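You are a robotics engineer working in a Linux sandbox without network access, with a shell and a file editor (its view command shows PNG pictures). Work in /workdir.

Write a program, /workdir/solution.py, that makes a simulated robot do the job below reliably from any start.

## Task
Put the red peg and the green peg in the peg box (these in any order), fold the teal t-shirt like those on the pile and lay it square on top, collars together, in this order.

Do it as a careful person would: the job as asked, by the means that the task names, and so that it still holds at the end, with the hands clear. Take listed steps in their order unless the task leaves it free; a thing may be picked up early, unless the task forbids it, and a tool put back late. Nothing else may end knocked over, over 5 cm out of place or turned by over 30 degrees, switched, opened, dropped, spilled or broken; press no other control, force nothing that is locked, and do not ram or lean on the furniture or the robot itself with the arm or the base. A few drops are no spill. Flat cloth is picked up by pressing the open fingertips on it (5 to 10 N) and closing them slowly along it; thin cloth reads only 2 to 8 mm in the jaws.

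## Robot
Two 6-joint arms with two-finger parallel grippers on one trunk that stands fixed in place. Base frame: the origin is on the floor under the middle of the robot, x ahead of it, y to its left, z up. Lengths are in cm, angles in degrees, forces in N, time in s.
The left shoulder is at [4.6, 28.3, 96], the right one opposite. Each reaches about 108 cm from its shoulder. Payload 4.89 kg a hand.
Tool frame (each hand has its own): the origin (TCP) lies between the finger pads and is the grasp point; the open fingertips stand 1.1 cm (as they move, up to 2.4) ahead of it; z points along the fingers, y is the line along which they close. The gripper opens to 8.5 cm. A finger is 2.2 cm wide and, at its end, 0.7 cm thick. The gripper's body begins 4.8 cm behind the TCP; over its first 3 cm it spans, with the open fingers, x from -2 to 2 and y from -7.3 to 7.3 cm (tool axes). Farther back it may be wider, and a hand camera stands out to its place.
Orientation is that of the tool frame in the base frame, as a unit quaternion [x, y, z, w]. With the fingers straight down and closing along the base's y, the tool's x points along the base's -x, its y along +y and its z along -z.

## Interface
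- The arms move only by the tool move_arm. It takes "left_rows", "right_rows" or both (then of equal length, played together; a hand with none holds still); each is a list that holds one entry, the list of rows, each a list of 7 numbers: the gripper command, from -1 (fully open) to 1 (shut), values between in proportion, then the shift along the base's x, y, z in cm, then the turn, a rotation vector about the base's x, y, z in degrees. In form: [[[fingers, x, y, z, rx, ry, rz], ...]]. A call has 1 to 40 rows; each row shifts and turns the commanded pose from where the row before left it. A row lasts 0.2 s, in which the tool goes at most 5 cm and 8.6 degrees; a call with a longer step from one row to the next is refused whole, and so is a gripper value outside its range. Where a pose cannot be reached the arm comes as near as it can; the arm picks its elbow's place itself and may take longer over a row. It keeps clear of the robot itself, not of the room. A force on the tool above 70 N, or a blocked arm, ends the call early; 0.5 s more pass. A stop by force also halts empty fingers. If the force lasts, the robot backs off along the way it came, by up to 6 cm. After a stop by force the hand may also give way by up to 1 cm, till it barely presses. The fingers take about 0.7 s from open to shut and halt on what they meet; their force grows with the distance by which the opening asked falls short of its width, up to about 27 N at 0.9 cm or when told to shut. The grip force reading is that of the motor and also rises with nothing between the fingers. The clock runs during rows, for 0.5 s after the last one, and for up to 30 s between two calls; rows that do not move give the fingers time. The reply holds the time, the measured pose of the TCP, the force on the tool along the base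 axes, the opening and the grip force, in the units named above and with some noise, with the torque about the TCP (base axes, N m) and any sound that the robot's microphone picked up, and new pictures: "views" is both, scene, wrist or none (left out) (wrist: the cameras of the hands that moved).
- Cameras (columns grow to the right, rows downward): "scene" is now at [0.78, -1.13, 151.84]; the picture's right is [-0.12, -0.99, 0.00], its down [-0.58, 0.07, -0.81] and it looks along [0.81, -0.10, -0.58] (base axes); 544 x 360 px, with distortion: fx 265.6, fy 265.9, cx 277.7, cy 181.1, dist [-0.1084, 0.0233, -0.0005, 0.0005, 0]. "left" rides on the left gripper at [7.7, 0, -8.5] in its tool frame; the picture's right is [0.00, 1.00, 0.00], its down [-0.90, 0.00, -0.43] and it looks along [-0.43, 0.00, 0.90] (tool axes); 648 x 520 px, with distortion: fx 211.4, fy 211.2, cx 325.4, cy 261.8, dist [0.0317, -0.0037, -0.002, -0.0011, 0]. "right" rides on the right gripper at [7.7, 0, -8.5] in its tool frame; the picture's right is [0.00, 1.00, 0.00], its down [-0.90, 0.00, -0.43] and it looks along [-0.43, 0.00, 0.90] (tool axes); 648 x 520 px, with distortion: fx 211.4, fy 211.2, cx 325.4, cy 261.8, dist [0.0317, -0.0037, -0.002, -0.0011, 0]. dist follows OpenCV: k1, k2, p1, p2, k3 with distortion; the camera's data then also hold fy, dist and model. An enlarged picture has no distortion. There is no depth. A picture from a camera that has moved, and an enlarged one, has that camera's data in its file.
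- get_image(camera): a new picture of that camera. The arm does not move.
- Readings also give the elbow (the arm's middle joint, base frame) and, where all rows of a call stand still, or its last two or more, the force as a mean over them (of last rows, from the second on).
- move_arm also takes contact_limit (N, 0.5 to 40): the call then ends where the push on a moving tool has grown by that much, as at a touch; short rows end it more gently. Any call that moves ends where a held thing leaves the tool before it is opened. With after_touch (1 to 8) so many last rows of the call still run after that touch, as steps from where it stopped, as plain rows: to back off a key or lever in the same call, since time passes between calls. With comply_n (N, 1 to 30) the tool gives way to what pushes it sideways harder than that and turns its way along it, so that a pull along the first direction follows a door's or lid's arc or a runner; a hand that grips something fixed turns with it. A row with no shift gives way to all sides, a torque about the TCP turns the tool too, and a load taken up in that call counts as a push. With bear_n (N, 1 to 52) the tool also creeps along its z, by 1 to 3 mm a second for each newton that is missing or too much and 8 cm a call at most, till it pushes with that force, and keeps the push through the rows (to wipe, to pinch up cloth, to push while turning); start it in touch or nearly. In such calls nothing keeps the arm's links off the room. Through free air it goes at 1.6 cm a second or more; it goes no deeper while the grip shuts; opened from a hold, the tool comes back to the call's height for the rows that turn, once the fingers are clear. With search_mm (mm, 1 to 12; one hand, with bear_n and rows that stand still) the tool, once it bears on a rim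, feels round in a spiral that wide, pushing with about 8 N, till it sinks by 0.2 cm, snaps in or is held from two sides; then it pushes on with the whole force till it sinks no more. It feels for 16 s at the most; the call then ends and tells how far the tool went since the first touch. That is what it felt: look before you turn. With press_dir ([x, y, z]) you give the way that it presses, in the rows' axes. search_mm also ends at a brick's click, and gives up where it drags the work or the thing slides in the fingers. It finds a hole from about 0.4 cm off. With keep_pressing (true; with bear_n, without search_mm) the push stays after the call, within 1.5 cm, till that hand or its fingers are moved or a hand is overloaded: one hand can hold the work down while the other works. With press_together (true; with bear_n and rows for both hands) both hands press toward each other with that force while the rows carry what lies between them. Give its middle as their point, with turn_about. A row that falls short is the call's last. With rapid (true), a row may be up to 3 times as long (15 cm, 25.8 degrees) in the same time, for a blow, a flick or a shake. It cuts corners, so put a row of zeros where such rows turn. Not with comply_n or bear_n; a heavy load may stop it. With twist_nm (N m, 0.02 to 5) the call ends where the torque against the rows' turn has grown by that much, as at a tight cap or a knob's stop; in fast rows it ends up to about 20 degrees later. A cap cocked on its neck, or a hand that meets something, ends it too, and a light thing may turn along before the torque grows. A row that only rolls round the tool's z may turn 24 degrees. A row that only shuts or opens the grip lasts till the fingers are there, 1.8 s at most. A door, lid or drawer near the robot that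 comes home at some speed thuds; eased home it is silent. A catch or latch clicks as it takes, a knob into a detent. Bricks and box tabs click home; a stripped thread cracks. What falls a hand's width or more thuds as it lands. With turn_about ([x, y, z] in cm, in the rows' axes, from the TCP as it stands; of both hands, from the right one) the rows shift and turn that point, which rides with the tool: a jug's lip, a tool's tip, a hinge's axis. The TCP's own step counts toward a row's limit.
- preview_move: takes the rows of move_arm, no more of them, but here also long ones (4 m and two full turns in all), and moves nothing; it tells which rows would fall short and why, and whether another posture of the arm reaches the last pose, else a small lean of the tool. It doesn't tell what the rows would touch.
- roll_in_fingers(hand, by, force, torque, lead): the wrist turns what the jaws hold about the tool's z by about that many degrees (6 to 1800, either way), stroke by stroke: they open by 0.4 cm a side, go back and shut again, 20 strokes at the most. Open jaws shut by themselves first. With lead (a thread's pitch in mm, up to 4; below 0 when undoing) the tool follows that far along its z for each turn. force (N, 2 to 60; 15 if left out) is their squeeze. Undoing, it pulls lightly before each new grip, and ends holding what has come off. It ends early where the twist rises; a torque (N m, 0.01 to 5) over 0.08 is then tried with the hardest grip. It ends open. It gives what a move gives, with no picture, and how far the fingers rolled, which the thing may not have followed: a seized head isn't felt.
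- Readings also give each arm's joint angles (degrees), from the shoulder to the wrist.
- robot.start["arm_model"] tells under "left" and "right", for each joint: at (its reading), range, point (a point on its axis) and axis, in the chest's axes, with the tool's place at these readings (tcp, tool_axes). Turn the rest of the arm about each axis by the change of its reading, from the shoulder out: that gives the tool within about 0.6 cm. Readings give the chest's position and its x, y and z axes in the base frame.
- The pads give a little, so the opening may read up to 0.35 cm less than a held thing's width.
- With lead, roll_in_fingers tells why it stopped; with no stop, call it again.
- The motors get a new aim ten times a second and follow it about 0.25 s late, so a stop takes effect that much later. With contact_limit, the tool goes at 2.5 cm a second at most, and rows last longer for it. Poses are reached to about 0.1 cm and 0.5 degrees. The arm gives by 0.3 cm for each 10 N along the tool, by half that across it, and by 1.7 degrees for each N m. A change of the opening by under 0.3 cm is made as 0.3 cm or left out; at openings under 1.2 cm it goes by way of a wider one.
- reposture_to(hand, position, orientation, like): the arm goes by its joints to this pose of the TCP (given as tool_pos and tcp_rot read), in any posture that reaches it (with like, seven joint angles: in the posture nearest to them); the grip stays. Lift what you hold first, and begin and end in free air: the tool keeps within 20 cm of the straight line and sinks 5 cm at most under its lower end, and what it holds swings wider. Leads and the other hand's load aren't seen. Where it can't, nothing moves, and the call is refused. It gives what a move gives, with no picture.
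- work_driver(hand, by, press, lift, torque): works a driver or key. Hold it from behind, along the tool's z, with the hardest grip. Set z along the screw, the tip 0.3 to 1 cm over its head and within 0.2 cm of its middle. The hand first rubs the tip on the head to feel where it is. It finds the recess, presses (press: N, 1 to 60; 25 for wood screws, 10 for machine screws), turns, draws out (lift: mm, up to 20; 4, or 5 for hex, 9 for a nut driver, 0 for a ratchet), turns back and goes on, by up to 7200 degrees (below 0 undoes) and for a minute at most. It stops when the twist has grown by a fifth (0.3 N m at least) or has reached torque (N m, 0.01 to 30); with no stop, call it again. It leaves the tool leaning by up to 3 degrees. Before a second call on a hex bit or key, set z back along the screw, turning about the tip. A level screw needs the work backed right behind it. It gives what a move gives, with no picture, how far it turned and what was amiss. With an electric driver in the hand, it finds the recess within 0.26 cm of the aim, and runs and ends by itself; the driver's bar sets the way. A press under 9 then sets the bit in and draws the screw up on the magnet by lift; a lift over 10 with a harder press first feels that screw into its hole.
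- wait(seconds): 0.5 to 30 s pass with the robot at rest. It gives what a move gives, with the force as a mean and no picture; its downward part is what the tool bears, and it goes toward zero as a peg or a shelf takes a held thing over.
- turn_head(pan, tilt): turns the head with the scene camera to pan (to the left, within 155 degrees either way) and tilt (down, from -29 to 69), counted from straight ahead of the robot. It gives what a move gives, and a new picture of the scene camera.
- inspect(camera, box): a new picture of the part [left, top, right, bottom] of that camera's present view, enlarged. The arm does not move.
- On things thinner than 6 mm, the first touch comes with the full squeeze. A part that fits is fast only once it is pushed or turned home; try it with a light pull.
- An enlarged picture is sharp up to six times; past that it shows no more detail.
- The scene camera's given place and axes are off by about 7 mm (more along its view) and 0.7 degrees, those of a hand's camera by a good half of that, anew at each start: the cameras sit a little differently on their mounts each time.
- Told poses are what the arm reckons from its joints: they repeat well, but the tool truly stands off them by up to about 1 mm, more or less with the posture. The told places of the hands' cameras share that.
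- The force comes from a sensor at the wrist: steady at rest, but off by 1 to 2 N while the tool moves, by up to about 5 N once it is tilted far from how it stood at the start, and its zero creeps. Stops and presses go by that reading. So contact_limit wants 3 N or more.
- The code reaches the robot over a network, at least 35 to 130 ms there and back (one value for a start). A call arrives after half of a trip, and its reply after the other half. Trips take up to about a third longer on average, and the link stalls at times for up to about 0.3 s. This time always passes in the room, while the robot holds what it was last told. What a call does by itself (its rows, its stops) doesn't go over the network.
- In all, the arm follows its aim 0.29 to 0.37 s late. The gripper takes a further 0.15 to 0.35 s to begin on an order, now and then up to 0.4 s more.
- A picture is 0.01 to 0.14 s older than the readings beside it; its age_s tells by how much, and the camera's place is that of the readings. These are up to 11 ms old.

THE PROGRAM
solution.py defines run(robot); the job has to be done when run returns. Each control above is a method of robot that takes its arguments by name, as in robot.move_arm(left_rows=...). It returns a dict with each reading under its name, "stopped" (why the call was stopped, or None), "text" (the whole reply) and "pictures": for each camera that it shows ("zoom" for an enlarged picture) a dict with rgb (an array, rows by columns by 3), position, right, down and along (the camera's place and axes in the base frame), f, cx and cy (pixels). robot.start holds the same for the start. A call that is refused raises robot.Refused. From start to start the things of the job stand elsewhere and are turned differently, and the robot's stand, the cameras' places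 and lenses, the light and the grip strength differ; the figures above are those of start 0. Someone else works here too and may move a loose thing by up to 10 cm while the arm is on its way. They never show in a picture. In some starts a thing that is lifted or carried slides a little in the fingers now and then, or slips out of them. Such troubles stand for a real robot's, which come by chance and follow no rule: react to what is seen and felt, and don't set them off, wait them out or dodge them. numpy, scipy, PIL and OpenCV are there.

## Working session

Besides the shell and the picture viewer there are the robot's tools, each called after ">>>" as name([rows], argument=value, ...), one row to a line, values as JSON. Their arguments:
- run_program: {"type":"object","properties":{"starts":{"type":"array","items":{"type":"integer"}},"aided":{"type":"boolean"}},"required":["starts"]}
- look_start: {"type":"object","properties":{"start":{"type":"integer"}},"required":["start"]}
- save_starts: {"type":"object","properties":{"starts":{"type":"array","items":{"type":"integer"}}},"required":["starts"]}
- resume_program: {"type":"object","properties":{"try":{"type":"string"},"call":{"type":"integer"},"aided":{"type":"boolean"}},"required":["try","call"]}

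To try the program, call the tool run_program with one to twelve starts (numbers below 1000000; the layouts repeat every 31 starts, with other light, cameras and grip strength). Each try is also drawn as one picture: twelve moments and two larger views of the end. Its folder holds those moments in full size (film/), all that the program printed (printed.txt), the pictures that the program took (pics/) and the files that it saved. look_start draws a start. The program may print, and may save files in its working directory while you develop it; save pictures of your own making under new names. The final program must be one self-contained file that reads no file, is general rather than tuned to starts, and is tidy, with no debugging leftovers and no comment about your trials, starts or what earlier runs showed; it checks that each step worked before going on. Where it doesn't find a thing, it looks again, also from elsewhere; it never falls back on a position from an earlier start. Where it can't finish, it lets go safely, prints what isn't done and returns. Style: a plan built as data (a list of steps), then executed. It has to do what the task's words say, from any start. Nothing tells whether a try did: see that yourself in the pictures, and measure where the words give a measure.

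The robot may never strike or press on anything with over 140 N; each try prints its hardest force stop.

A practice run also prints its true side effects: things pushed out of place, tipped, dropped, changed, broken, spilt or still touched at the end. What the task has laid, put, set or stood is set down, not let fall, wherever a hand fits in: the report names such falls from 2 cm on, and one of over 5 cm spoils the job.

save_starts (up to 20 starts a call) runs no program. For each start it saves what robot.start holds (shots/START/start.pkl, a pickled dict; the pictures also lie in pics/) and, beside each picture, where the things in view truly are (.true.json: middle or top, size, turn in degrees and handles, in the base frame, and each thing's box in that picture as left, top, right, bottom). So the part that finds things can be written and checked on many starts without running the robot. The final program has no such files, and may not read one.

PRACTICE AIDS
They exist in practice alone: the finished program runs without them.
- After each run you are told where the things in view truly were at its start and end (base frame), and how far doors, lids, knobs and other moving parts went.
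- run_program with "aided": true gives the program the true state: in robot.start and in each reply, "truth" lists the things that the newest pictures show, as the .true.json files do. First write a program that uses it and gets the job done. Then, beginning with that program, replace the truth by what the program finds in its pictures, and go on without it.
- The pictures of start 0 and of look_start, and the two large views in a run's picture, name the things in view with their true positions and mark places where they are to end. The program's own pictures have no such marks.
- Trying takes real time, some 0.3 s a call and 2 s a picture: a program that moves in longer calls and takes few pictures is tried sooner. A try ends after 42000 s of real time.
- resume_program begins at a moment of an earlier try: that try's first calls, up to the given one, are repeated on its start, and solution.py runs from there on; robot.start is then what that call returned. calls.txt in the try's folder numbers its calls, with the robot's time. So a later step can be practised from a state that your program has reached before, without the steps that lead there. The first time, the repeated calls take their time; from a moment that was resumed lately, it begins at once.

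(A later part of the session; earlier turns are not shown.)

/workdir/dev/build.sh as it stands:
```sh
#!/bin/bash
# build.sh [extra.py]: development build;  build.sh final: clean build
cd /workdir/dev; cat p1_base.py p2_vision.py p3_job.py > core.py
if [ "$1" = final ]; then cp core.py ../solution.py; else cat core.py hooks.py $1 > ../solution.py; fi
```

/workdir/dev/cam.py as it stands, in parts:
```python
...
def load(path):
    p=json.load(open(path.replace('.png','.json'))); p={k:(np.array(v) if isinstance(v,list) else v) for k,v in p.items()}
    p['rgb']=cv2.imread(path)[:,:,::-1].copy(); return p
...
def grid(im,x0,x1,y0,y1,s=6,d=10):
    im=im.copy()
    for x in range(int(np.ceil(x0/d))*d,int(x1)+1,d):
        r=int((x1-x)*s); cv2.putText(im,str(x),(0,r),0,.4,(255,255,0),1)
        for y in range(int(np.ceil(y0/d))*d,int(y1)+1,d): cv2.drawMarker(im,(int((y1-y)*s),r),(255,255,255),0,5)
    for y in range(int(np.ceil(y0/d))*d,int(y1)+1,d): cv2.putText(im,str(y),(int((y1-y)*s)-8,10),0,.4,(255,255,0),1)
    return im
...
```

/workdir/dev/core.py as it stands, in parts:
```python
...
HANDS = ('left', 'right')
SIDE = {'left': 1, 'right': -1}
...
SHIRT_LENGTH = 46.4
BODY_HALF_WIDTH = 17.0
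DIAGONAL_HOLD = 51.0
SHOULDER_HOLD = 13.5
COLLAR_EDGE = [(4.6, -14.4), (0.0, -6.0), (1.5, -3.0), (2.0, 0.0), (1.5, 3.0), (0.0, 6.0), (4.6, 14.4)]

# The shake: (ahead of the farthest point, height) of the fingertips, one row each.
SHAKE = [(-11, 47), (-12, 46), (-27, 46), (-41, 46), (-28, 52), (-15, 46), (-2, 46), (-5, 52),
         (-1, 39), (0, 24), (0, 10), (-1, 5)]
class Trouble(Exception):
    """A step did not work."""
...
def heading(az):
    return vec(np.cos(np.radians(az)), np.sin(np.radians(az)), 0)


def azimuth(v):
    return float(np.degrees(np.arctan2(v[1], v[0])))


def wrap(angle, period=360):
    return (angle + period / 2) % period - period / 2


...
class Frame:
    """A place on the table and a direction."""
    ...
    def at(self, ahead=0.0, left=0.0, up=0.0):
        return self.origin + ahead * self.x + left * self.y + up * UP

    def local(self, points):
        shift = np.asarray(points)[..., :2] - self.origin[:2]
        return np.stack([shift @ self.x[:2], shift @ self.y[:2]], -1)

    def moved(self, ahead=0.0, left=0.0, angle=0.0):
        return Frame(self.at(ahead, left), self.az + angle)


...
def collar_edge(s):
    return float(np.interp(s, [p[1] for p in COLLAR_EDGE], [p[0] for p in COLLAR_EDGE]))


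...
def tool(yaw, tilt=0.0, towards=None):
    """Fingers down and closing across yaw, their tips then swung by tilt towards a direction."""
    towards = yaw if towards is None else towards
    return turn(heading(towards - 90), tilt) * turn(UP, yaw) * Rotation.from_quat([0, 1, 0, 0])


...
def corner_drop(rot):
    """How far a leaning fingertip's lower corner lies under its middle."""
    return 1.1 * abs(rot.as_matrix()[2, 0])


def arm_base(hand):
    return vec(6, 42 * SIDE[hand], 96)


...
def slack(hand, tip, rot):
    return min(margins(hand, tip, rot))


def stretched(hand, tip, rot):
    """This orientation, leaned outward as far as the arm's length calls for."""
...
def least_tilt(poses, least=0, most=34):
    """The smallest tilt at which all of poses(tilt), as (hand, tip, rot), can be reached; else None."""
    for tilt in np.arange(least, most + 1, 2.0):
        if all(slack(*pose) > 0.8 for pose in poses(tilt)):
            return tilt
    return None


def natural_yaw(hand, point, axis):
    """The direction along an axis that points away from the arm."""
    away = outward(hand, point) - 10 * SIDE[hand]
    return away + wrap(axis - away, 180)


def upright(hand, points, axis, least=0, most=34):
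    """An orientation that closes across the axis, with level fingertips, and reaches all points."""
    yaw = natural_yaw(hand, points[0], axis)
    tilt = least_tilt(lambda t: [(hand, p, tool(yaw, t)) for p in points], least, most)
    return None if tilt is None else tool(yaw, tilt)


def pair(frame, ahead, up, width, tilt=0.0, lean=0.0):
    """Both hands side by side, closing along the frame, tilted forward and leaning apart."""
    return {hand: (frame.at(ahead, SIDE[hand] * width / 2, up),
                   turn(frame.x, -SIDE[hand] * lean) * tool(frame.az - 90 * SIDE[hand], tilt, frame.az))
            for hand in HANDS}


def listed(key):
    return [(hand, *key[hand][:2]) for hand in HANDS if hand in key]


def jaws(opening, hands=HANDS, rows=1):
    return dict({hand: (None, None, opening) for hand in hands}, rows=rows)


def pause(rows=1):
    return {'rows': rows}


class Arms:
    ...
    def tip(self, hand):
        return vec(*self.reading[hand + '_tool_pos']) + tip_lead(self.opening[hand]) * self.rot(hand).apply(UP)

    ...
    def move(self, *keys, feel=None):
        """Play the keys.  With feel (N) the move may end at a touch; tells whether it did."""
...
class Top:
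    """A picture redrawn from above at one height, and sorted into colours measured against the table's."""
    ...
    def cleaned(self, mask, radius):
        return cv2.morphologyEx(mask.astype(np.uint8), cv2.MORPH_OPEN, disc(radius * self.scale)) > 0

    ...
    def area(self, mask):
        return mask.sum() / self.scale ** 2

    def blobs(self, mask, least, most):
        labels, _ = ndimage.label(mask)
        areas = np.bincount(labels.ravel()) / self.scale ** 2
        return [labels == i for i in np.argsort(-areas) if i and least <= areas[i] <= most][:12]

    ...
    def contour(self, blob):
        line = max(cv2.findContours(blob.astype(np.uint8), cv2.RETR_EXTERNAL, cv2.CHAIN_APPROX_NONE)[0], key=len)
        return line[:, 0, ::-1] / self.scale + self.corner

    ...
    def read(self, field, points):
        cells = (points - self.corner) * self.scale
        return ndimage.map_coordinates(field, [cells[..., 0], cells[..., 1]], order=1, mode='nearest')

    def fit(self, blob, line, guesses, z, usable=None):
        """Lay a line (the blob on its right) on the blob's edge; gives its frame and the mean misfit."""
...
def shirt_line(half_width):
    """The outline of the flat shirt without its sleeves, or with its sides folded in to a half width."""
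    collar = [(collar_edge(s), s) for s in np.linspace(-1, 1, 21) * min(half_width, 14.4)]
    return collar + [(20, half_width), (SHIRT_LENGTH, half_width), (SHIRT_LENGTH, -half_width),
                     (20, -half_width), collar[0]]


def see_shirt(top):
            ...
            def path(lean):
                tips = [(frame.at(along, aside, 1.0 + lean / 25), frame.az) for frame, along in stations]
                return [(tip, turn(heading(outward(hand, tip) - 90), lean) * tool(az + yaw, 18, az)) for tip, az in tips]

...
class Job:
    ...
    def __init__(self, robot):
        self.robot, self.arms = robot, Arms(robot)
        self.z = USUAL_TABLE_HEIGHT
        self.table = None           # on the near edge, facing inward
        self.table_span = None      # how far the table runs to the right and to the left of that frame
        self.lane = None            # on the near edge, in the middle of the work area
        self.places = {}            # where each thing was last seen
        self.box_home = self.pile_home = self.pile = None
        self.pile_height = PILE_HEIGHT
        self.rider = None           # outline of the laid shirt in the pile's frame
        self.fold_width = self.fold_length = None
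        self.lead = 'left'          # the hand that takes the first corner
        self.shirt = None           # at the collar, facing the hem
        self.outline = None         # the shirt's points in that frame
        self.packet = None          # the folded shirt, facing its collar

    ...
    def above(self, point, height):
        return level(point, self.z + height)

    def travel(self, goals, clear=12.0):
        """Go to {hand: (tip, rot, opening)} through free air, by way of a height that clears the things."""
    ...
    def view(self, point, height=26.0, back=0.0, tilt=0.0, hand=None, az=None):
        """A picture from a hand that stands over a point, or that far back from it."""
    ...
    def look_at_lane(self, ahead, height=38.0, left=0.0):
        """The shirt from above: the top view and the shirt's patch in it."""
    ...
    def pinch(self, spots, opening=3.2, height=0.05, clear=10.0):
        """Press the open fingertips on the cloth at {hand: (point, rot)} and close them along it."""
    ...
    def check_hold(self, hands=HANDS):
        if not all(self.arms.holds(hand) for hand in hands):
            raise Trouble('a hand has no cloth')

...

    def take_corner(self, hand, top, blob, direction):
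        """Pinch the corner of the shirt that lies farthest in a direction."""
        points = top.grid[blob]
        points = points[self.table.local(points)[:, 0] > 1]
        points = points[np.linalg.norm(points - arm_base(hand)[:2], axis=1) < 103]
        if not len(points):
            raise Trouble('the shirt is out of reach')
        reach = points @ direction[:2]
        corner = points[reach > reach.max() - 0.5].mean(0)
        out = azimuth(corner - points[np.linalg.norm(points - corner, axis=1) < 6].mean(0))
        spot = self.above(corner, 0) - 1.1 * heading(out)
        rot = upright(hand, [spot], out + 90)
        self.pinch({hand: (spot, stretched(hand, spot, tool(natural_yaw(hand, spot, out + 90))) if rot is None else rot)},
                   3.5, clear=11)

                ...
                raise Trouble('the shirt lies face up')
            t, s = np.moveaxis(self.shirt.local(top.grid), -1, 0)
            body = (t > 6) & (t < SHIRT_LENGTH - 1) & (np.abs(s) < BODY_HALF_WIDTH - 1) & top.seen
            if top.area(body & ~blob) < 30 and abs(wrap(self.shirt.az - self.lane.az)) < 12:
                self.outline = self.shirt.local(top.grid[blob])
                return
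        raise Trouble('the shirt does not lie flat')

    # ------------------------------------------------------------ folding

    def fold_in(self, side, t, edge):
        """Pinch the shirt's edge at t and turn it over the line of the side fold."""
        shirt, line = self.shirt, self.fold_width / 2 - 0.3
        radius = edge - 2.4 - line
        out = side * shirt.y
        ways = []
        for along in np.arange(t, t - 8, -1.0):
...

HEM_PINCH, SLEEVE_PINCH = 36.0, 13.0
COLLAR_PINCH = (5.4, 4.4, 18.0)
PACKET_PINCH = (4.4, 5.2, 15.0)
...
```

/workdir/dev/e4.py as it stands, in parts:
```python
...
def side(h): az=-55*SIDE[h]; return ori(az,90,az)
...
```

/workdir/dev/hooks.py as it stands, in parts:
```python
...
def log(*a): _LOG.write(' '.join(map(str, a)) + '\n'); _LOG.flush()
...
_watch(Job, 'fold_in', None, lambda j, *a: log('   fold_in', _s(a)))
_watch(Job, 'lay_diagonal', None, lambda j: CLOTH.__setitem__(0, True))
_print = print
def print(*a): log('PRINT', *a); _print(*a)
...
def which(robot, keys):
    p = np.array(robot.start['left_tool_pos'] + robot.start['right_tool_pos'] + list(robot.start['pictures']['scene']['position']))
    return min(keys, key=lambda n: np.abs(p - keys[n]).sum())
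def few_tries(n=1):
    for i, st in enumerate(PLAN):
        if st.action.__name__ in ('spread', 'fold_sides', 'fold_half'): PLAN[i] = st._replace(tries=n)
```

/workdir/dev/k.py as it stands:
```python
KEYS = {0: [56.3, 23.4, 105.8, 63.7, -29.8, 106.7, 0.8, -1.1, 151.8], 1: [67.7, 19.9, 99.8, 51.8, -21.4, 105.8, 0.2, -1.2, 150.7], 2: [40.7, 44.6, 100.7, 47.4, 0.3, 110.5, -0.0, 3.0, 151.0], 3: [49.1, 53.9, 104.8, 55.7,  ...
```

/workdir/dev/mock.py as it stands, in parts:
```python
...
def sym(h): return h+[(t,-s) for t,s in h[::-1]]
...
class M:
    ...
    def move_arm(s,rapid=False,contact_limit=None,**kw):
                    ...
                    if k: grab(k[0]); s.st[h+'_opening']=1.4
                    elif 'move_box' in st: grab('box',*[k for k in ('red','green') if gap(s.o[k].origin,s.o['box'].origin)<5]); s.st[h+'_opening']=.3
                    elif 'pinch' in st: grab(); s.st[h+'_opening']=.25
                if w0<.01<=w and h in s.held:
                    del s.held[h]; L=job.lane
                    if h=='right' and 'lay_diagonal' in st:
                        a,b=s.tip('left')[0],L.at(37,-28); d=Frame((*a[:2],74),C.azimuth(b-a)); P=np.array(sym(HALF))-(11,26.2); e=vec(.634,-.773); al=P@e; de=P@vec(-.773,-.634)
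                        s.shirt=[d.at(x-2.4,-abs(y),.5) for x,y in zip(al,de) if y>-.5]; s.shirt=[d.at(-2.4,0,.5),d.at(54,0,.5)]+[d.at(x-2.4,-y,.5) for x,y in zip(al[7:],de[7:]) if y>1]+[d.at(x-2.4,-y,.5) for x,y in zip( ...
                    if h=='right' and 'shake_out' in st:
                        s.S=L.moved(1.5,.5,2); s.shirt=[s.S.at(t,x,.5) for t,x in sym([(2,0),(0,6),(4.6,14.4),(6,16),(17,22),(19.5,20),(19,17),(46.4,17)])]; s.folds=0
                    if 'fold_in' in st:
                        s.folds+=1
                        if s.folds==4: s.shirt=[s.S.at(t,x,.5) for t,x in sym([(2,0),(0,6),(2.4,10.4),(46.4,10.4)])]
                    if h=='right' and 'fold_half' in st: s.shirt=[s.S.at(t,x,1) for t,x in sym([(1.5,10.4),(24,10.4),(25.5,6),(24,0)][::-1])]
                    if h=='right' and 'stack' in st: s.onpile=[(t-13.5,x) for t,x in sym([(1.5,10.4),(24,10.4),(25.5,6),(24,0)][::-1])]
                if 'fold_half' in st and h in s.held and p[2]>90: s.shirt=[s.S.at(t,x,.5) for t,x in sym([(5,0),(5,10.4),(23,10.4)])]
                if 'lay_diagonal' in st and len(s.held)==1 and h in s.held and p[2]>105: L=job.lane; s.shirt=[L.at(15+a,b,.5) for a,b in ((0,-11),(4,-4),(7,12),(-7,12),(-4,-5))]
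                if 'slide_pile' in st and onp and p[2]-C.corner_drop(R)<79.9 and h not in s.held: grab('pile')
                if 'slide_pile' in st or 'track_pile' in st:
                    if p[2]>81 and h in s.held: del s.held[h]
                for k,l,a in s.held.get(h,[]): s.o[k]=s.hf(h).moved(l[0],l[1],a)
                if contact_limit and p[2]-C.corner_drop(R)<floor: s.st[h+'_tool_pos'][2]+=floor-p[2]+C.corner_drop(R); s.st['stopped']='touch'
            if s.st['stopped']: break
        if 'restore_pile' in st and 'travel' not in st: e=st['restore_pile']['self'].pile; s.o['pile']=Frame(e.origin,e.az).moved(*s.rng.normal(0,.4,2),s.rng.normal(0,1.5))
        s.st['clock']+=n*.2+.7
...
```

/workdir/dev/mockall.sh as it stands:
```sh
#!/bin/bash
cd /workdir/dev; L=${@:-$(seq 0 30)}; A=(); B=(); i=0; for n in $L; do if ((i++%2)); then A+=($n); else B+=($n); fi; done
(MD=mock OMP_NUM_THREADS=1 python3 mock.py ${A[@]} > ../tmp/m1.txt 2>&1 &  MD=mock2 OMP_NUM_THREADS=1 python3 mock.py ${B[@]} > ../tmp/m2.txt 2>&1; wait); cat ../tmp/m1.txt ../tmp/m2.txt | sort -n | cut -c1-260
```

View /workdir/tmp/a.png

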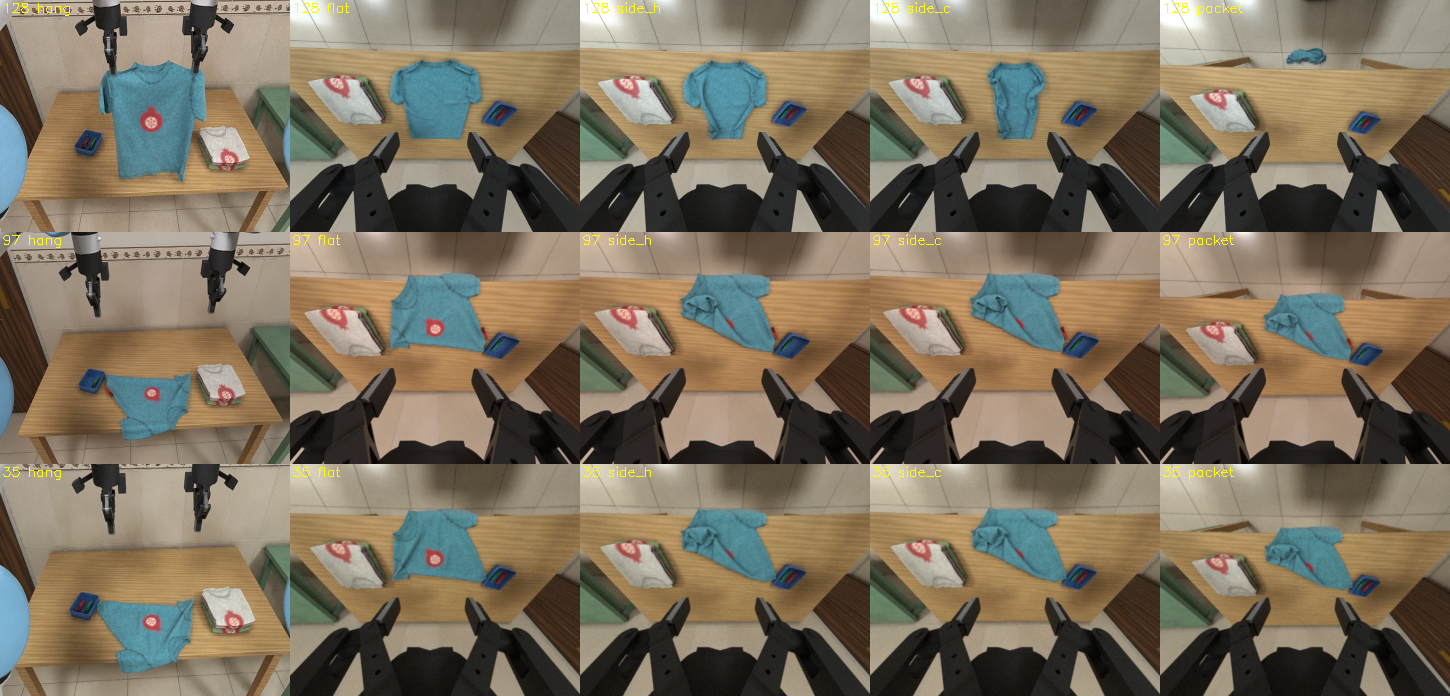

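```bash
cd /workdir/dev; python3 - <<'E'
s=open('p3_job.py').read()
a=s.index("    def take_corner("); b=s.index("    # ------------------------------------------------------------ folding")
new='''    def take_corner(self, hand, top, blob, direction, bite=2.8):
        """Pinch the corner of the shirt that lies farthest in a direction."""
        points = top.grid[blob]
        points = points[self.table.local(points)[:, 0] > 1]
        points = points[np.linalg.norm(points - arm_base(hand)[:2], axis=1) < 103]
        if not len(points):
            raise Trouble('the shirt is out of reach')
        reach = points @ direction[:2]
        corner = points[reach > reach.max() - 0.5].mean(0)
        out = azimuth(corner - points[np.linalg.norm(points - corner, axis=1) < 6].mean(0))
        spot = self.above(corner, 0) - (bite - 1.6) * heading(out)
        rot = upright(hand, [spot], out + 90)
        self.pinch({hand: (spot, stretched(hand, spot, tool(natural_yaw(hand, spot, out + 90))) if rot is None else rot)},
                   clear=11)

    def over_the_edge(self, width, left=0.0):
        """Keys that hang the held shirt before the table and draw it up over the edge, which smooths it."""
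        lane = self.lane.moved(0, left)
        return [pair(lane, ahead, up, width) for ahead, up in ((-6, 30), (-4, 16), (6, 9), (24, 8))]

    def lay_stretched(self):
        """Hang the shirt by a corner, take the corner that trails, and lay it stretched between the two."""
        arms, lane, span = self.arms, self.lane, CORNER_HOLD
        left = lane.local(self.places['shirt'])[1]
        self.take_corner('left', *self.look_at_lane(10, 36, left + 4 * self.first_side), self.first_side * lane.y)
        rot = tool(lane.az - 60)
        arms.move({'left': (self.above(arms.tip('left'), 18),)}, {'left': (lane.at(15, -6, 62), rot), 'step': 6}, pause(3),
                  {'left': (lane.at(15, -8, TRAIL[0]),)}, {'left': (lane.at(15, TRAIL[1], 35), rot), 'step': 3.5}, pause())
        self.check_hold(['left'])
        end = lane.at(14, TRAIL[1] - 29)
        top = Top(self.view(end - 2 * lane.y, 22, 0, 0, 'right', lane.az), end, self.z + 0.5, 30)
        blob = max(top.blobs(top.cleaned(top.teal, 0.4), 30, 1e4), key=np.sum, default=None)
        if blob is None:
            raise Trouble('cannot see the trailing corner')
        self.take_corner('right', top, blob, -lane.y, 2.1)
        arms.move({'right': (lane.at(14, -10, 20),), 'left': (lane.at(14, 24, 42),)},
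                  pair(lane, 10, 42, span - 8), pair(lane, 2, 37, span), pause())
        self.check_hold()
        arms.move(*self.over_the_edge(span, -1), {'left': (lane.at(38, 23, 1.5),), 'right': (lane.at(38, 23 - span, 9),)},
                  {'right': (lane.at(38, -20, 2),)})
        self.check_hold()
        arms.move(jaws(4.5, rows=2), pause())

    def find_edge(self, top, blob, line):
        """The frame of a piece of the shirt's outline, if it lies free and on the robot's side."""
        guesses = [Frame(point - 6 * heading(az + 90)[:2], az) for point in top.contour(blob)[::4]
                   for az in self.lane.az + np.arange(-72, 73, 6)]
        edge, misfit = top.fit(blob, line, guesses, self.z)
        return edge if misfit < 0.45 else None

    def pinch_edge(self, edge, depth, width):
        spots = pair(edge, depth + 0.8, 0, width)
        for hand, (point, rot) in spots.items():
            leaned = upright(hand, [point], edge.az + 90)
            spots[hand] = (point, rot if slack(hand, point, rot) > 0.8 or leaned is None else leaned)
        self.pinch(spots)

    def lay_by_hem(self, hem):
        """Take the shirt by its hem and draw it onto the table again, the other way round."""
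        arms, lane, width = self.arms, self.lane, 2 * HEM_HOLD
        self.pinch_edge(hem, 0, width)
        width += 0.5
        for far in np.arange(SHIRT_LENGTH + 1, 20, -1):
            tilt = least_tilt(lambda t: listed(pair(lane, far, 2.5, width, t)), most=36)
            if tilt is not None:
                break
        arms.move({hand: (self.above(arms.tip(hand), 8),) for hand in HANDS}, pair(lane, 14, 30, width),
                  pair(lane, 12, 49, width), dict(pair(lane, -6, 49, width), step=3), pause(2))
        self.check_hold()
        arms.move(*self.over_the_edge(width), dict(pair(lane, far - 6, 4, width, tilt or 0), step=4),
                  dict(pair(lane, far, 2.2, width, tilt or 0), step=2))
        self.check_hold()
        arms.move(jaws(3, rows=2), pause(), pair(lane, far, 7, width, tilt or 0))
        if far < SHIRT_LENGTH - 1:
            self.slide_on(far - 9, SHIRT_LENGTH + 1 - far)

    def slide_on(self, start, distance):
        """Press on the flat shirt with both hands and slide it farther onto the table."""
        keys = [{}, {}, {}]
        for hand in HANDS:
            ends = [self.lane.at(ahead, 12 * SIDE[hand]) for ahead in (start, start + distance)]
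            rot = upright(hand, ends, self.lane.az)
            if rot is None:
                raise Trouble('the shirt is out of reach')
            for key, (end, up) in zip(keys, ((0, 2.2), (0, 0.05), (1, 0.05))):
                key[hand] = (self.above(ends[end], up + corner_drop(rot)), rot, 6.0)
        self.travel(keys[0], 8)
        self.arms.move(dict(keys[1], rows=2), pause(), dict(keys[2], step=1.5))

    def shake_out(self, collar):
        """Take the shirt by its shoulders, swing it out over the table and draw it back flat."""
        arms, lane, width = self.arms, self.lane, 2 * SHOULDER_HOLD
        self.pinch_edge(collar, collar_edge(SHOULDER_HOLD), width)
        width += 0.5
        for far in np.arange(40.0, 20.0, -1):
            tilt = least_tilt(lambda t: [pose for ahead, up in SHAKE for pose in listed(pair(lane, far + ahead, up, width, t))],
                              25, 45 if far > 35 else 61)
            if tilt:
                break
        swing = [dict(pair(lane, far + ahead, up, width, tilt or 55), step=14.9) for ahead, up in SHAKE]
        arms.move({hand: (self.above(arms.tip(hand), 10),) for hand in HANDS}, pair(lane, 14, 34, width),
                  pair(lane, 14, 47, width, 25), dict(swing[0], step=3), pause(4))
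        self.check_hold()
        arms.move(*swing[1:])
        arms.move(dict(pair(lane, 12, 4, width, 20), step=4), dict(pair(lane, 6.5, 1, width, 20), step=2.5))
        self.check_hold()
        arms.move(jaws(4, rows=2), pause(), pair(lane, 3.5, 1.5, width, 20))

    def fit_shirt(self, half_width):
        top, blob = self.look_at_lane(9, 40)
        guesses = [self.lane.moved(ahead, left, angle) for ahead in (0, 2, 4) for left in (-3, 0, 3) for angle in (-6, 0, 6)]
        self.shirt, misfit = top.fit(blob, shirt_line(half_width), guesses, self.z)
        return top, blob, misfit

    def spread(self):
        self.lay_stretched()
        for attempt in range(4):
            top, blob, _ = self.fit_shirt(BODY_HALF_WIDTH)
            t, s = np.moveaxis(self.shirt.local(top.grid), -1, 0)
            body = (t > 6) & (t < SHIRT_LENGTH - 2) & (np.abs(s) < BODY_HALF_WIDTH - 1.5) & top.seen
            if top.area(body & ~blob) < 30 and abs(wrap(self.shirt.az - self.lane.az)) < 12:
                if top.area(blob & top.red) > 15:
                    self.first_side = -1
                    raise Trouble('the shirt lies face up')
                self.outline = self.shirt.local(top.grid[blob])
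                return
            if attempt == 3:
                break
            hem = self.find_edge(top, blob, HEM_EDGE)
            collar = None if hem else self.find_edge(top, blob, COLLAR_EDGE)
            if hem:
                self.lay_by_hem(hem)
            elif collar:
                self.shake_out(collar)
            else:
                break
        raise Trouble('the shirt does not lie flat')

'''
s=s[:a]+new+s[b:]
s=s.replace("self.lead = 'left'          # the hand that takes the first corner","self.first_side = 1         # on which side of the heap the first corner is taken")
s=s.replace("HEM_PINCH, SLEEVE_PINCH = 36.0, 13.0","TRAIL = (58, 34)\nHEM_PINCH, SLEEVE_PINCH = 36.0, 13.0")
open('p3_job.py','w').write(s)
s=open('p1_base.py').read()
s=s.replace("DIAGONAL_HOLD = 51.0\n","CORNER_HOLD = 50.0\nHEM_HOLD = 15.4\n").replace("\n# The shake:","HEM_EDGE = [(14.0, -17.0), (0.0, -17.0), (0.0, 17.0), (14.0, 17.0)]\n\n# The shake:")
open('p1_base.py','w').write(s)
s=open('hooks.py').read()
s=s.replace("'lay_diagonal'","'lay_stretched'"); open('hooks.py','w').write(s)
s=open('mock.py').read()
s=s.replace("'lay_diagonal'","'lay_stretched'")
s=s.replace("                    if h=='right' and 'shake_out' in st:","""                    if h=='right' and 'lay_stretched' in st and s.rng.random()<.5: S=L.moved(49,-3,190); s.shirt=[S.at(t,x,.5) for t,x in sym([(11,0),(11,25),(21.1,20.6),(19.2,17),(46.4,17)])]
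                    if h=='right' and ('shake_out' in st or 'lay_by_hem' in st):""")
s=s.replace("L=job.lane; s.shirt=[L.at(15+a,b,.5)","L=job.lane; s.shirt=[L.at(15+a,b+(12 if p[1]-L.origin[1]>25 else 0),.5)")
open('mock.py','w').write(s)
E
cat > v1.py <<'E'
def setup(robot):
    global SLEEVE_PINCH, COLLAR_PINCH, PACKET_PINCH, TRAIL
    n = which(robot, KEYS); few_tries(1)
    TRAIL = (58, 34) if n in (4, 0, 5) else (56, 22)
    SLEEVE_PINCH = {4: 13, 0: 13, 11: 10, 2: 13, 5: 16, 9: 16}.get(n, 13); log('start', n, SLEEVE_PINCH, TRAIL)
E
cat k.py v1.py > x.py; ./build.sh x.py; ./mockall.sh 0 1 2 3 4 5 7 9 11 12 13 24 25
python3 - <<'E'
import sys; sys.path.insert(0,'.')
from core import *
import glob,pickle
for s,l in ((4,(57.8,-6.4)),(0,(67.5,2)),(11,(62.5,-4)),(2,(57.7,22)),(5,(62.5,-4)),(9,(67.5,3))):
    p=pickle.load(open(glob.glob(f'../runs/012_start{s}/*_find_collar.pkl')[0],'rb')); L=Frame((*l,74),0); top=Top(p,L.at(22),74.5); blob=see_shirt(top); o=[]
    for line in (HEM_EDGE,COLLAR_EDGE):
        g=[Frame(q-6*heading(az+90)[:2],az) for q in top.contour(blob)[::4] for az in np.arange(-72,73,6)]; e,m=top.fit(blob,line,g,74); o+=[e.origin[:2].round(1),round(e.az),round(m,2)]
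    c=np.array([t for t in p['truth'] if 'teal' in t['name']][0]['own_corners']); print(s,*o,'true hem',c[:2,:2].mean(0),round(azimuth(c[0]-c[1])-90),round(top.area(blob)))
E
```

```text
0 t164 c72 F([67.5,1.7],-0) 1.30 (24 spread the shirt face down: the shirt is out of reach|Not done: spread the shirt face down; fold its sides in; fold it in half; br {} [0.0, 0.0]
1 t278 c112 F([67.5,1.7],-0) 1.30 (24 Done.| {} [0.0, 0.3]
2 t137 c58 F([57.7,22.0],0) 2.49 (24 spread the shirt face down: the shirt is out of reach|Not done: spread the shirt face down; fold its sides in; fold it in half; br {} [0.0, 0.8]
3 t139 c58 F([62.6,13.1],0) 2.63 (24 spread the shirt face down: the shirt is out of reach|Not done: spread the shirt face down; fold its sides in; fold it in half; br {} [0.0, 1.0]
4 t224 c88 F([57.7,-5.5],-0) 5.93 (2 Done.| {} [0.0, 0.7]
5 t247 c98 F([62.5,-4.3],0) 2.49 (24 Done.| {} [0.0, 0.5]
7 t270 c109 F([67.5,1.7],-0) 1.30 (24 Done.| {} [0.0, 0.2]
9 t230 c90 F([67.5,3.2],0) 1.04 (24. Done.| {} [0.0, 0.5]
11 t267 c102 F([62.6,-4.0],0) 2.62 (24 Done.| {} [0.0, 0.2]
12 t139 c58 F([62.6,13.1],0) 2.63 (24 spread the shirt face down: the shirt is out of reach|Not done: spread the shirt face down; fold its sides in; fold it in half; br {} [0.0, 0.8]
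13 t267 c102 F([62.6,-5.0],0) 2.07 (24 Done.| {} [0.0, 0.6]
24 t137 c58 F([57.7,22.0],0) 2.49 (24 spread the shirt face down: the shirt is out of reach|Not done: spread the shirt face down; fold its sides in; fold it in half; br {} [0.0, 0.5]
25 t117 c48 F([57.7,22.0],0) 2.49 (24 spread the shirt face down: the shirt is out of reach|Not done: spread the shirt face down; fold its sides in; fold it in half; br {} [0.0, 0.0]
4 [77.6  5.5] -76 0.28 [102.  -31.9] 64 0.66 true hem [ 66.3 -15.4] 15 1213
0 [89.1  7.9] -38 0.49 [ 90.8 -16.1] 48 0.5 true hem [ 95.   -13.35] 64 836
11 [ 66.1 -11.1] 8 0.3 [59.7  3.4] -58 0.79 true hem [ 66.65 -10.7 ] 8 1356
2 [58.7 15.2] 8 0.26 [52.6 29.3] -55 0.63 true hem [58.85 15.35] 8 1385
5 [ 89.1 -21.9] 48 0.61 [91.4 14.3] -33 0.71 true hem [ 89.95 -17.55] 61 666
9 [69.6 -5.1] 8 0.24 [63.5  9.1] -56 0.66 true hem [69.65 -4.6 ] 8 1354
```

```bash
cd /workdir/dev; python3 - <<'E'
s=open('p3_job.py').read()
a=s.index("    def slide_on("); b=s.index("    def shake_out(")
s=s[:a]+'''    def slide_on(self, distance):
        """Press on the flat shirt with both hands and slide it farther onto the table."""
        for end in np.arange(39.0, 20.0, -1):
            rots = {hand: upright(hand, [self.lane.at(end, 11 * SIDE[hand])], self.lane.az) for hand in HANDS}
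            if all(rot is not None for rot in rots.values()):
                break
        else:
            raise Trouble('the shirt is out of reach')
        over, down, on = ({hand: (self.lane.at(ahead, 11 * SIDE[hand], up + corner_drop(rot)), rot, 6.0)
                           for hand, rot in rots.items()}
                          for ahead, up in ((end - distance, 2.2), (end - distance, 0.05), (end, 0.05)))
        self.travel(over, 8)
        self.arms.move(dict(down, rows=2), pause(), dict(on, step=1.5))

'''+s[b:]
s=s.replace("self.slide_on(far - 9, SHIRT_LENGTH + 1 - far)","self.slide_on(SHIRT_LENGTH + 1 - far)")
s=s.replace("def find_edge(self, top, blob, line):","def find_edge(self, top, blob, line, slant):").replace("np.arange(-72, 73, 6)]\n        edge","np.arange(-slant, slant + 1, 6)]\n        edge")
s=s.replace("blob, HEM_EDGE)","blob, HEM_EDGE, 36)").replace("blob, COLLAR_EDGE)","blob, COLLAR_EDGE, 72)")
open('p3_job.py','w').write(s)
E
./build.sh x.py; ./mockall.sh 0 2 3 12 24 25; tail -22 ../tmp/mock/log.txt | cut -c1-150 | head -14
```

```text
0 t283 c113 F([67.5,1.7],-0) 1.30 (24 Done.| {} [0.0, 0.5]
2 t230 c91 F([57.7,22.0],0) 2.49 (24 Done.| {} [0.0, 0.7]
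3 t231 c91 F([62.6,13.1],0) 2.63 (24 Done.| {} [0.0, 1.0]
12 t230 c91 F([62.6,13.1],0) 2.63 (24 Done.| {} [0.0, 0.8]
24 t230 c91 F([57.7,22.0],0) 2.49 (24 Done.| {} [0.0, 0.7]
25 t227 c89 F([57.7,22.0],0) 2.49 (24 Done.| {} [0.0, 0.9]
120 stack n10 t196.4 r4 l[68.4,30.9,106.7] F[0.0,0.0,0.0] o0.25 r[69.0,14.5,106.6] F[0.0,0.0,0.0] o0.25  
121 ZOOM
122 stack n24 t202.1 r4 l[79.6,5.8,84.7] F[0.0,0.0,0.0] o0.25 r[79.5,-10.4,84.7] F[0.0,0.0,0.0] o0.25  
123 ZOOM
124 stack n7 t204.4 r4 l[83.1,5.7,84.9] F[0.0,0.0,0.0] o4.00 r[83.0,-10.3,84.9] F[0.0,0.0,0.0] o4.00  
125 ZOOM
127 PIC 127_check_stack right t0.0
STEP push the pile back call 127
129 PIC 129_track_pile right t0.0
   fit (F([71.7,-2.2],-0),0.14)
   track R([71.7,-2.2],-0,23.2x20.6) 
131 restore_pile n16 t216.2 r4 r[75.2,1.3,76.3] F[0.0,0.0,0.0] o7.50  
133 PIC 133_track_pile right t0.0
   fit (F([76.5,-15.0],-12),0.17)
```

```bash
cd /workdir/dev; cat >> hooks.py <<'E'
def lenient(*names):
    for name in names:
        def f(self, *a, g=getattr(Job, name), name=name):
            try: return g(self, *a)
            except Trouble as e:
                if 'hand has no' in str(e): raise
                print('(ignored)', name, e)
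        setattr(Job, name, f)
E
sed -i "s/few_tries(1)/few_tries(1); lenient('fold_sides', 'measure_packet', 'check_stack')/" v1.py; cat k.py v1.py > x.py; ./build.sh x.py; ./mockall.sh 0 4
```

```text
0 t283 c113 F([67.5,1.7],-0) 1.30 (24 Done.| {} [0.0, 0.5]
4 t224 c88 F([57.7,-5.5],-0) 5.93 (2 Done.| {} [0.0, 0.7]
```

>>> run_program(starts=[4,0,11,2,5,9], aided=true)

```text
start 4: the program ran to its end; ended at 263 s after 141 calls; force stops 0; side effects: none; picture: runs/013_start4/film.png
truly, at the start (base frame, cm): red peg middle [73.6, 16.5, 74.8], turned 45.0 degrees; eid pegs top [85.4, 28.5, 74.4], turned -108.0 degrees; green peg middle [71.9, -25.4, 74.8], turned -42.0 degrees; teal t-shirt middle [81.5, -3.8, 76.6], its own corners (two of the hem, then the upper outer ends) [[76.0, -6.1, 74.6], [78.5, -1.5, 74.2], [82.4, -7.2, 74.1], [81.3, 10.8, 74.7]], the middle of its top edge [85.4, 0.0, 74.2], 20% lying open; folded t-shirt middle [78.7, -43.7, 79.2], turned -87.0 degrees; folded t-shirt middle [80.0, -43.5, 77.1], turned -86.0 degrees; folded t-shirt middle [79.3, -43.2, 75.0], turned -89.0 degrees; peg box middle [85.4, 28.5, 75.7], turned -108.0 degrees
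truly, at the end (base frame, cm): red peg middle [85.7, 30.2, 75.2], turned -18.0 degrees; eid pegs top [85.4, 28.4, 74.4], turned -108.0 degrees; green peg middle [84.0, 26.3, 75.2], turned -18.0 degrees; teal t-shirt middle [71.4, -37.8, 78.4], its own corners (two of the hem, then the upper outer ends) [[58.4, -25.0, 66.3], [74.4, -25.2, 74.7], [71.0, -53.6, 74.7], [69.5, -31.2, 75.1]], the middle of its top edge [87.4, -41.0, 80.4], 40% lying open; folded t-shirt middle [78.6, -43.4, 79.2], turned -89.0 degrees
(ignored) measure_packet the fold is not square
(ignored) measure_packet the fold is not square
(ignored) check_stack the shirt is not square on the pile
Done.

start 0: the program ran to its end; ended at 329 s after 169 calls; force stops 0; side effects: none; picture: runs/013_start0/film.png
truly, at the start (base frame, cm): red peg middle [80.5, 1.0, 74.8], turned -10.0 degrees; eid pegs top [92.2, 24.4, 74.4], turned -69.0 degrees; green peg middle [86.1, -34.1, 74.8], turned -9.0 degrees; teal t-shirt middle [91.5, -13.8, 76.6], its own corners (two of the hem, then the upper outer ends) [[86.0, -16.1, 74.6], [88.5, -11.5, 74.2], [92.4, -17.2, 74.1], [91.3, 0.8, 74.7]], the middle of its top edge [95.4, -10.0, 74.2], 20% lying open
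truly, at the end (base frame, cm): red peg middle [90.9, 27.0, 75.2], turned 21.0 degrees; eid pegs top [92.0, 24.7, 74.4], turned -68.0 degrees; green peg middle [92.8, 23.7, 75.2], turned -157.0 degrees; teal t-shirt middle [84.9, -45.5, 79.6], its own corners (two of the hem, then the upper outer ends) [[69.8, -26.4, 74.2], [95.6, -38.8, 74.8], [85.9, -55.1, 80.3], [85.5, -39.7, 79.3]], the middle of its top edge [99.2, -53.6, 80.4], 39% lying open
(ignored) fold_sides the shirt's side is out of reach
(ignored) measure_packet the fold is not square
(ignored) measure_packet the fold is not square
(ignored) check_stack the shirt is not square on the pile
Done.

start 11: the program ran to its end; ended at 204 s after 113 calls; force stops 0; side effects: none; picture: runs/013_start11/film.png
truly, at the start (base frame, cm): red peg middle [76.5, -8.1, 74.8], turned -7.0 degrees; eid pegs top [89.5, -0.8, 74.4], turned -83.0 degrees; green peg middle [73.0, -45.0, 74.8], turned -34.0 degrees; teal t-shirt middle [86.5, -28.8, 76.6], its own corners (two of the hem, then the upper outer ends) [[81.0, -31.1, 74.6], [83.5, -26.4, 74.2], [87.4, -32.2, 74.1], [86.3, -14.2, 74.7]], the middle of its top edge [90.4, -25.0, 74.2], 20% lying open
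truly, at the end (base frame, cm): red peg middle [89.5, 0.2, 75.2], turned 7.0 degrees; eid pegs top [89.9, -1.2, 74.4], turned -84.0 degrees; green peg middle [89.8, -3.9, 75.2], turned 7.0 degrees; teal t-shirt middle [88.6, -9.8, 75.2], its own corners (two of the hem, then the upper outer ends) [[105.5, 4.9, 74.2], [112.3, -12.7, 74.9], [76.6, -27.1, 74.4], [79.6, -8.9, 75.4]], the middle of its top edge [69.0, -1.7, 74.2], 47% lying open
fold its sides in: a hand has no cloth
Not done: fold its sides in; fold it in half; bring the pile within reach; lay the shirt on the pile

start 2: the program ran to its end; ended at 215 s after 113 calls; force stops 0; side effects: none; picture: runs/013_start2/film.png
truly, at the start (base frame, cm): red peg middle [73.5, 55.1, 74.8], turned 8.0 degrees; eid pegs top [88.4, 53.6, 74.4], turned -105.0 degrees; green peg middle [80.1, 4.3, 74.8], turned -38.0 degrees; teal t-shirt middle [81.5, 26.2, 76.6], its own corners (two of the hem, then the upper outer ends) [[76.0, 23.9, 74.6], [78.6, 28.5, 74.2], [82.4, 22.8, 74.1], [81.4, 40.8, 74.7]], the middle of its top edge [85.5, 30.0, 74.2], 20% lying open
truly, at the end (base frame, cm): red peg middle [88.7, 55.4, 75.2], turned -15.0 degrees; eid pegs top [88.4, 53.6, 74.4], turned -105.0 degrees; green peg middle [87.8, 51.5, 75.2], turned -15.0 degrees; teal t-shirt middle [83.9, 20.6, 74.7], its own corners (two of the hem, then the upper outer ends) [[100.4, 34.9, 74.7], [102.1, 5.8, 75.9], [75.1, 2.6, 76.8], [70.7, 25.9, 75.4]], the middle of its top edge [62.2, 22.4, 74.2], 66% lying open
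fold its sides in: a hand has no cloth
Not done: fold its sides in; fold it in half; bring the pile within reach; lay the shirt on the pile

start 5: the program ran to its end; ended at 138 s after 81 calls; force stops 0; side effects: none; picture: runs/013_start5/film.png
truly, at the start (base frame, cm): red peg middle [84.4, 8.5, 74.8], turned 2.0 degrees; eid pegs top [82.0, 28.3, 74.4], turned -119.0 degrees; green peg middle [83.5, -24.6, 74.8], turned -19.0 degrees; teal t-shirt middle [86.5, -8.8, 76.6], its own corners (two of the hem, then the upper outer ends) [[81.0, -11.1, 74.6], [83.5, -6.5, 74.2], [87.4, -12.2, 74.1], [86.3, 5.8, 74.7]], the middle of its top edge [90.4, -5.0, 74.2], 20% lying open; peg box middle [82.0, 28.3, 75.7], turned -119.0 degrees; folded t-shirt middle [94.3, -47.8, 79.2], turned -67.0 degrees; folded t-shirt middle [95.3, -47.7, 77.1], turned -66.0 degrees
truly, at the end (base frame, cm): red peg middle [82.6, 30.1, 75.2], turned -28.0 degrees; eid pegs top [82.0, 28.3, 74.4], turned -119.0 degrees; green peg middle [81.0, 26.3, 75.2], turned 151.0 degrees; teal t-shirt middle [97.3, -7.8, 75.5], its own corners (two of the hem, then the upper outer ends) [[77.8, -8.6, 74.2], [104.7, -24.0, 74.4], [104.4, -22.5, 77.6], [103.1, 19.3, 74.1]], the middle of its top edge [90.9, -4.5, 74.2], 37% lying open
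spread the shirt face down: the shirt does not lie flat
Not done: spread the shirt face down; fold its sides in; fold it in half; bring the pile within reach; lay the shirt on the pile

start 9: the program ran to its end; ended at 314 s after 157 calls; force stops 0; side effects: none; picture: runs/013_start9/film.png
truly, at the start (base frame, cm): red peg middle [76.0, 34.3, 74.8], turned 20.0 degrees; eid pegs top [87.2, 51.2, 74.4], turned -85.0 degrees; green peg middle [78.8, -6.4, 74.8], turned -3.0 degrees; teal t-shirt middle [91.5, 16.2, 76.6], its own corners (two of the hem, then the upper outer ends) [[86.0, 13.9, 74.6], [88.5, 18.5, 74.2], [92.4, 12.8, 74.1], [91.4, 30.8, 74.7]], the middle of its top edge [95.5, 20.0, 74.2], 20% lying open
truly, at the end (base frame, cm): red peg middle [86.9, 52.7, 75.2], turned 5.0 degrees; eid pegs top [87.2, 51.1, 74.4], turned -85.0 degrees; green peg middle [87.4, 48.7, 75.2], turned 5.0 degrees; teal t-shirt middle [94.7, -0.5, 79.0], its own corners (two of the hem, then the upper outer ends) [[82.9, 20.4, 74.2], [110.1, 2.5, 75.2], [92.9, -6.5, 81.7], [89.8, 7.9, 74.7]], the middle of its top edge [107.2, -6.7, 80.4], 36% lying open
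(ignored) fold_sides the shirt's side is out of reach
(ignored) measure_packet the fold is not square
(ignored) measure_packet the fold is not square
(ignored) check_stack the shirt is not square on the pile
Done.
```

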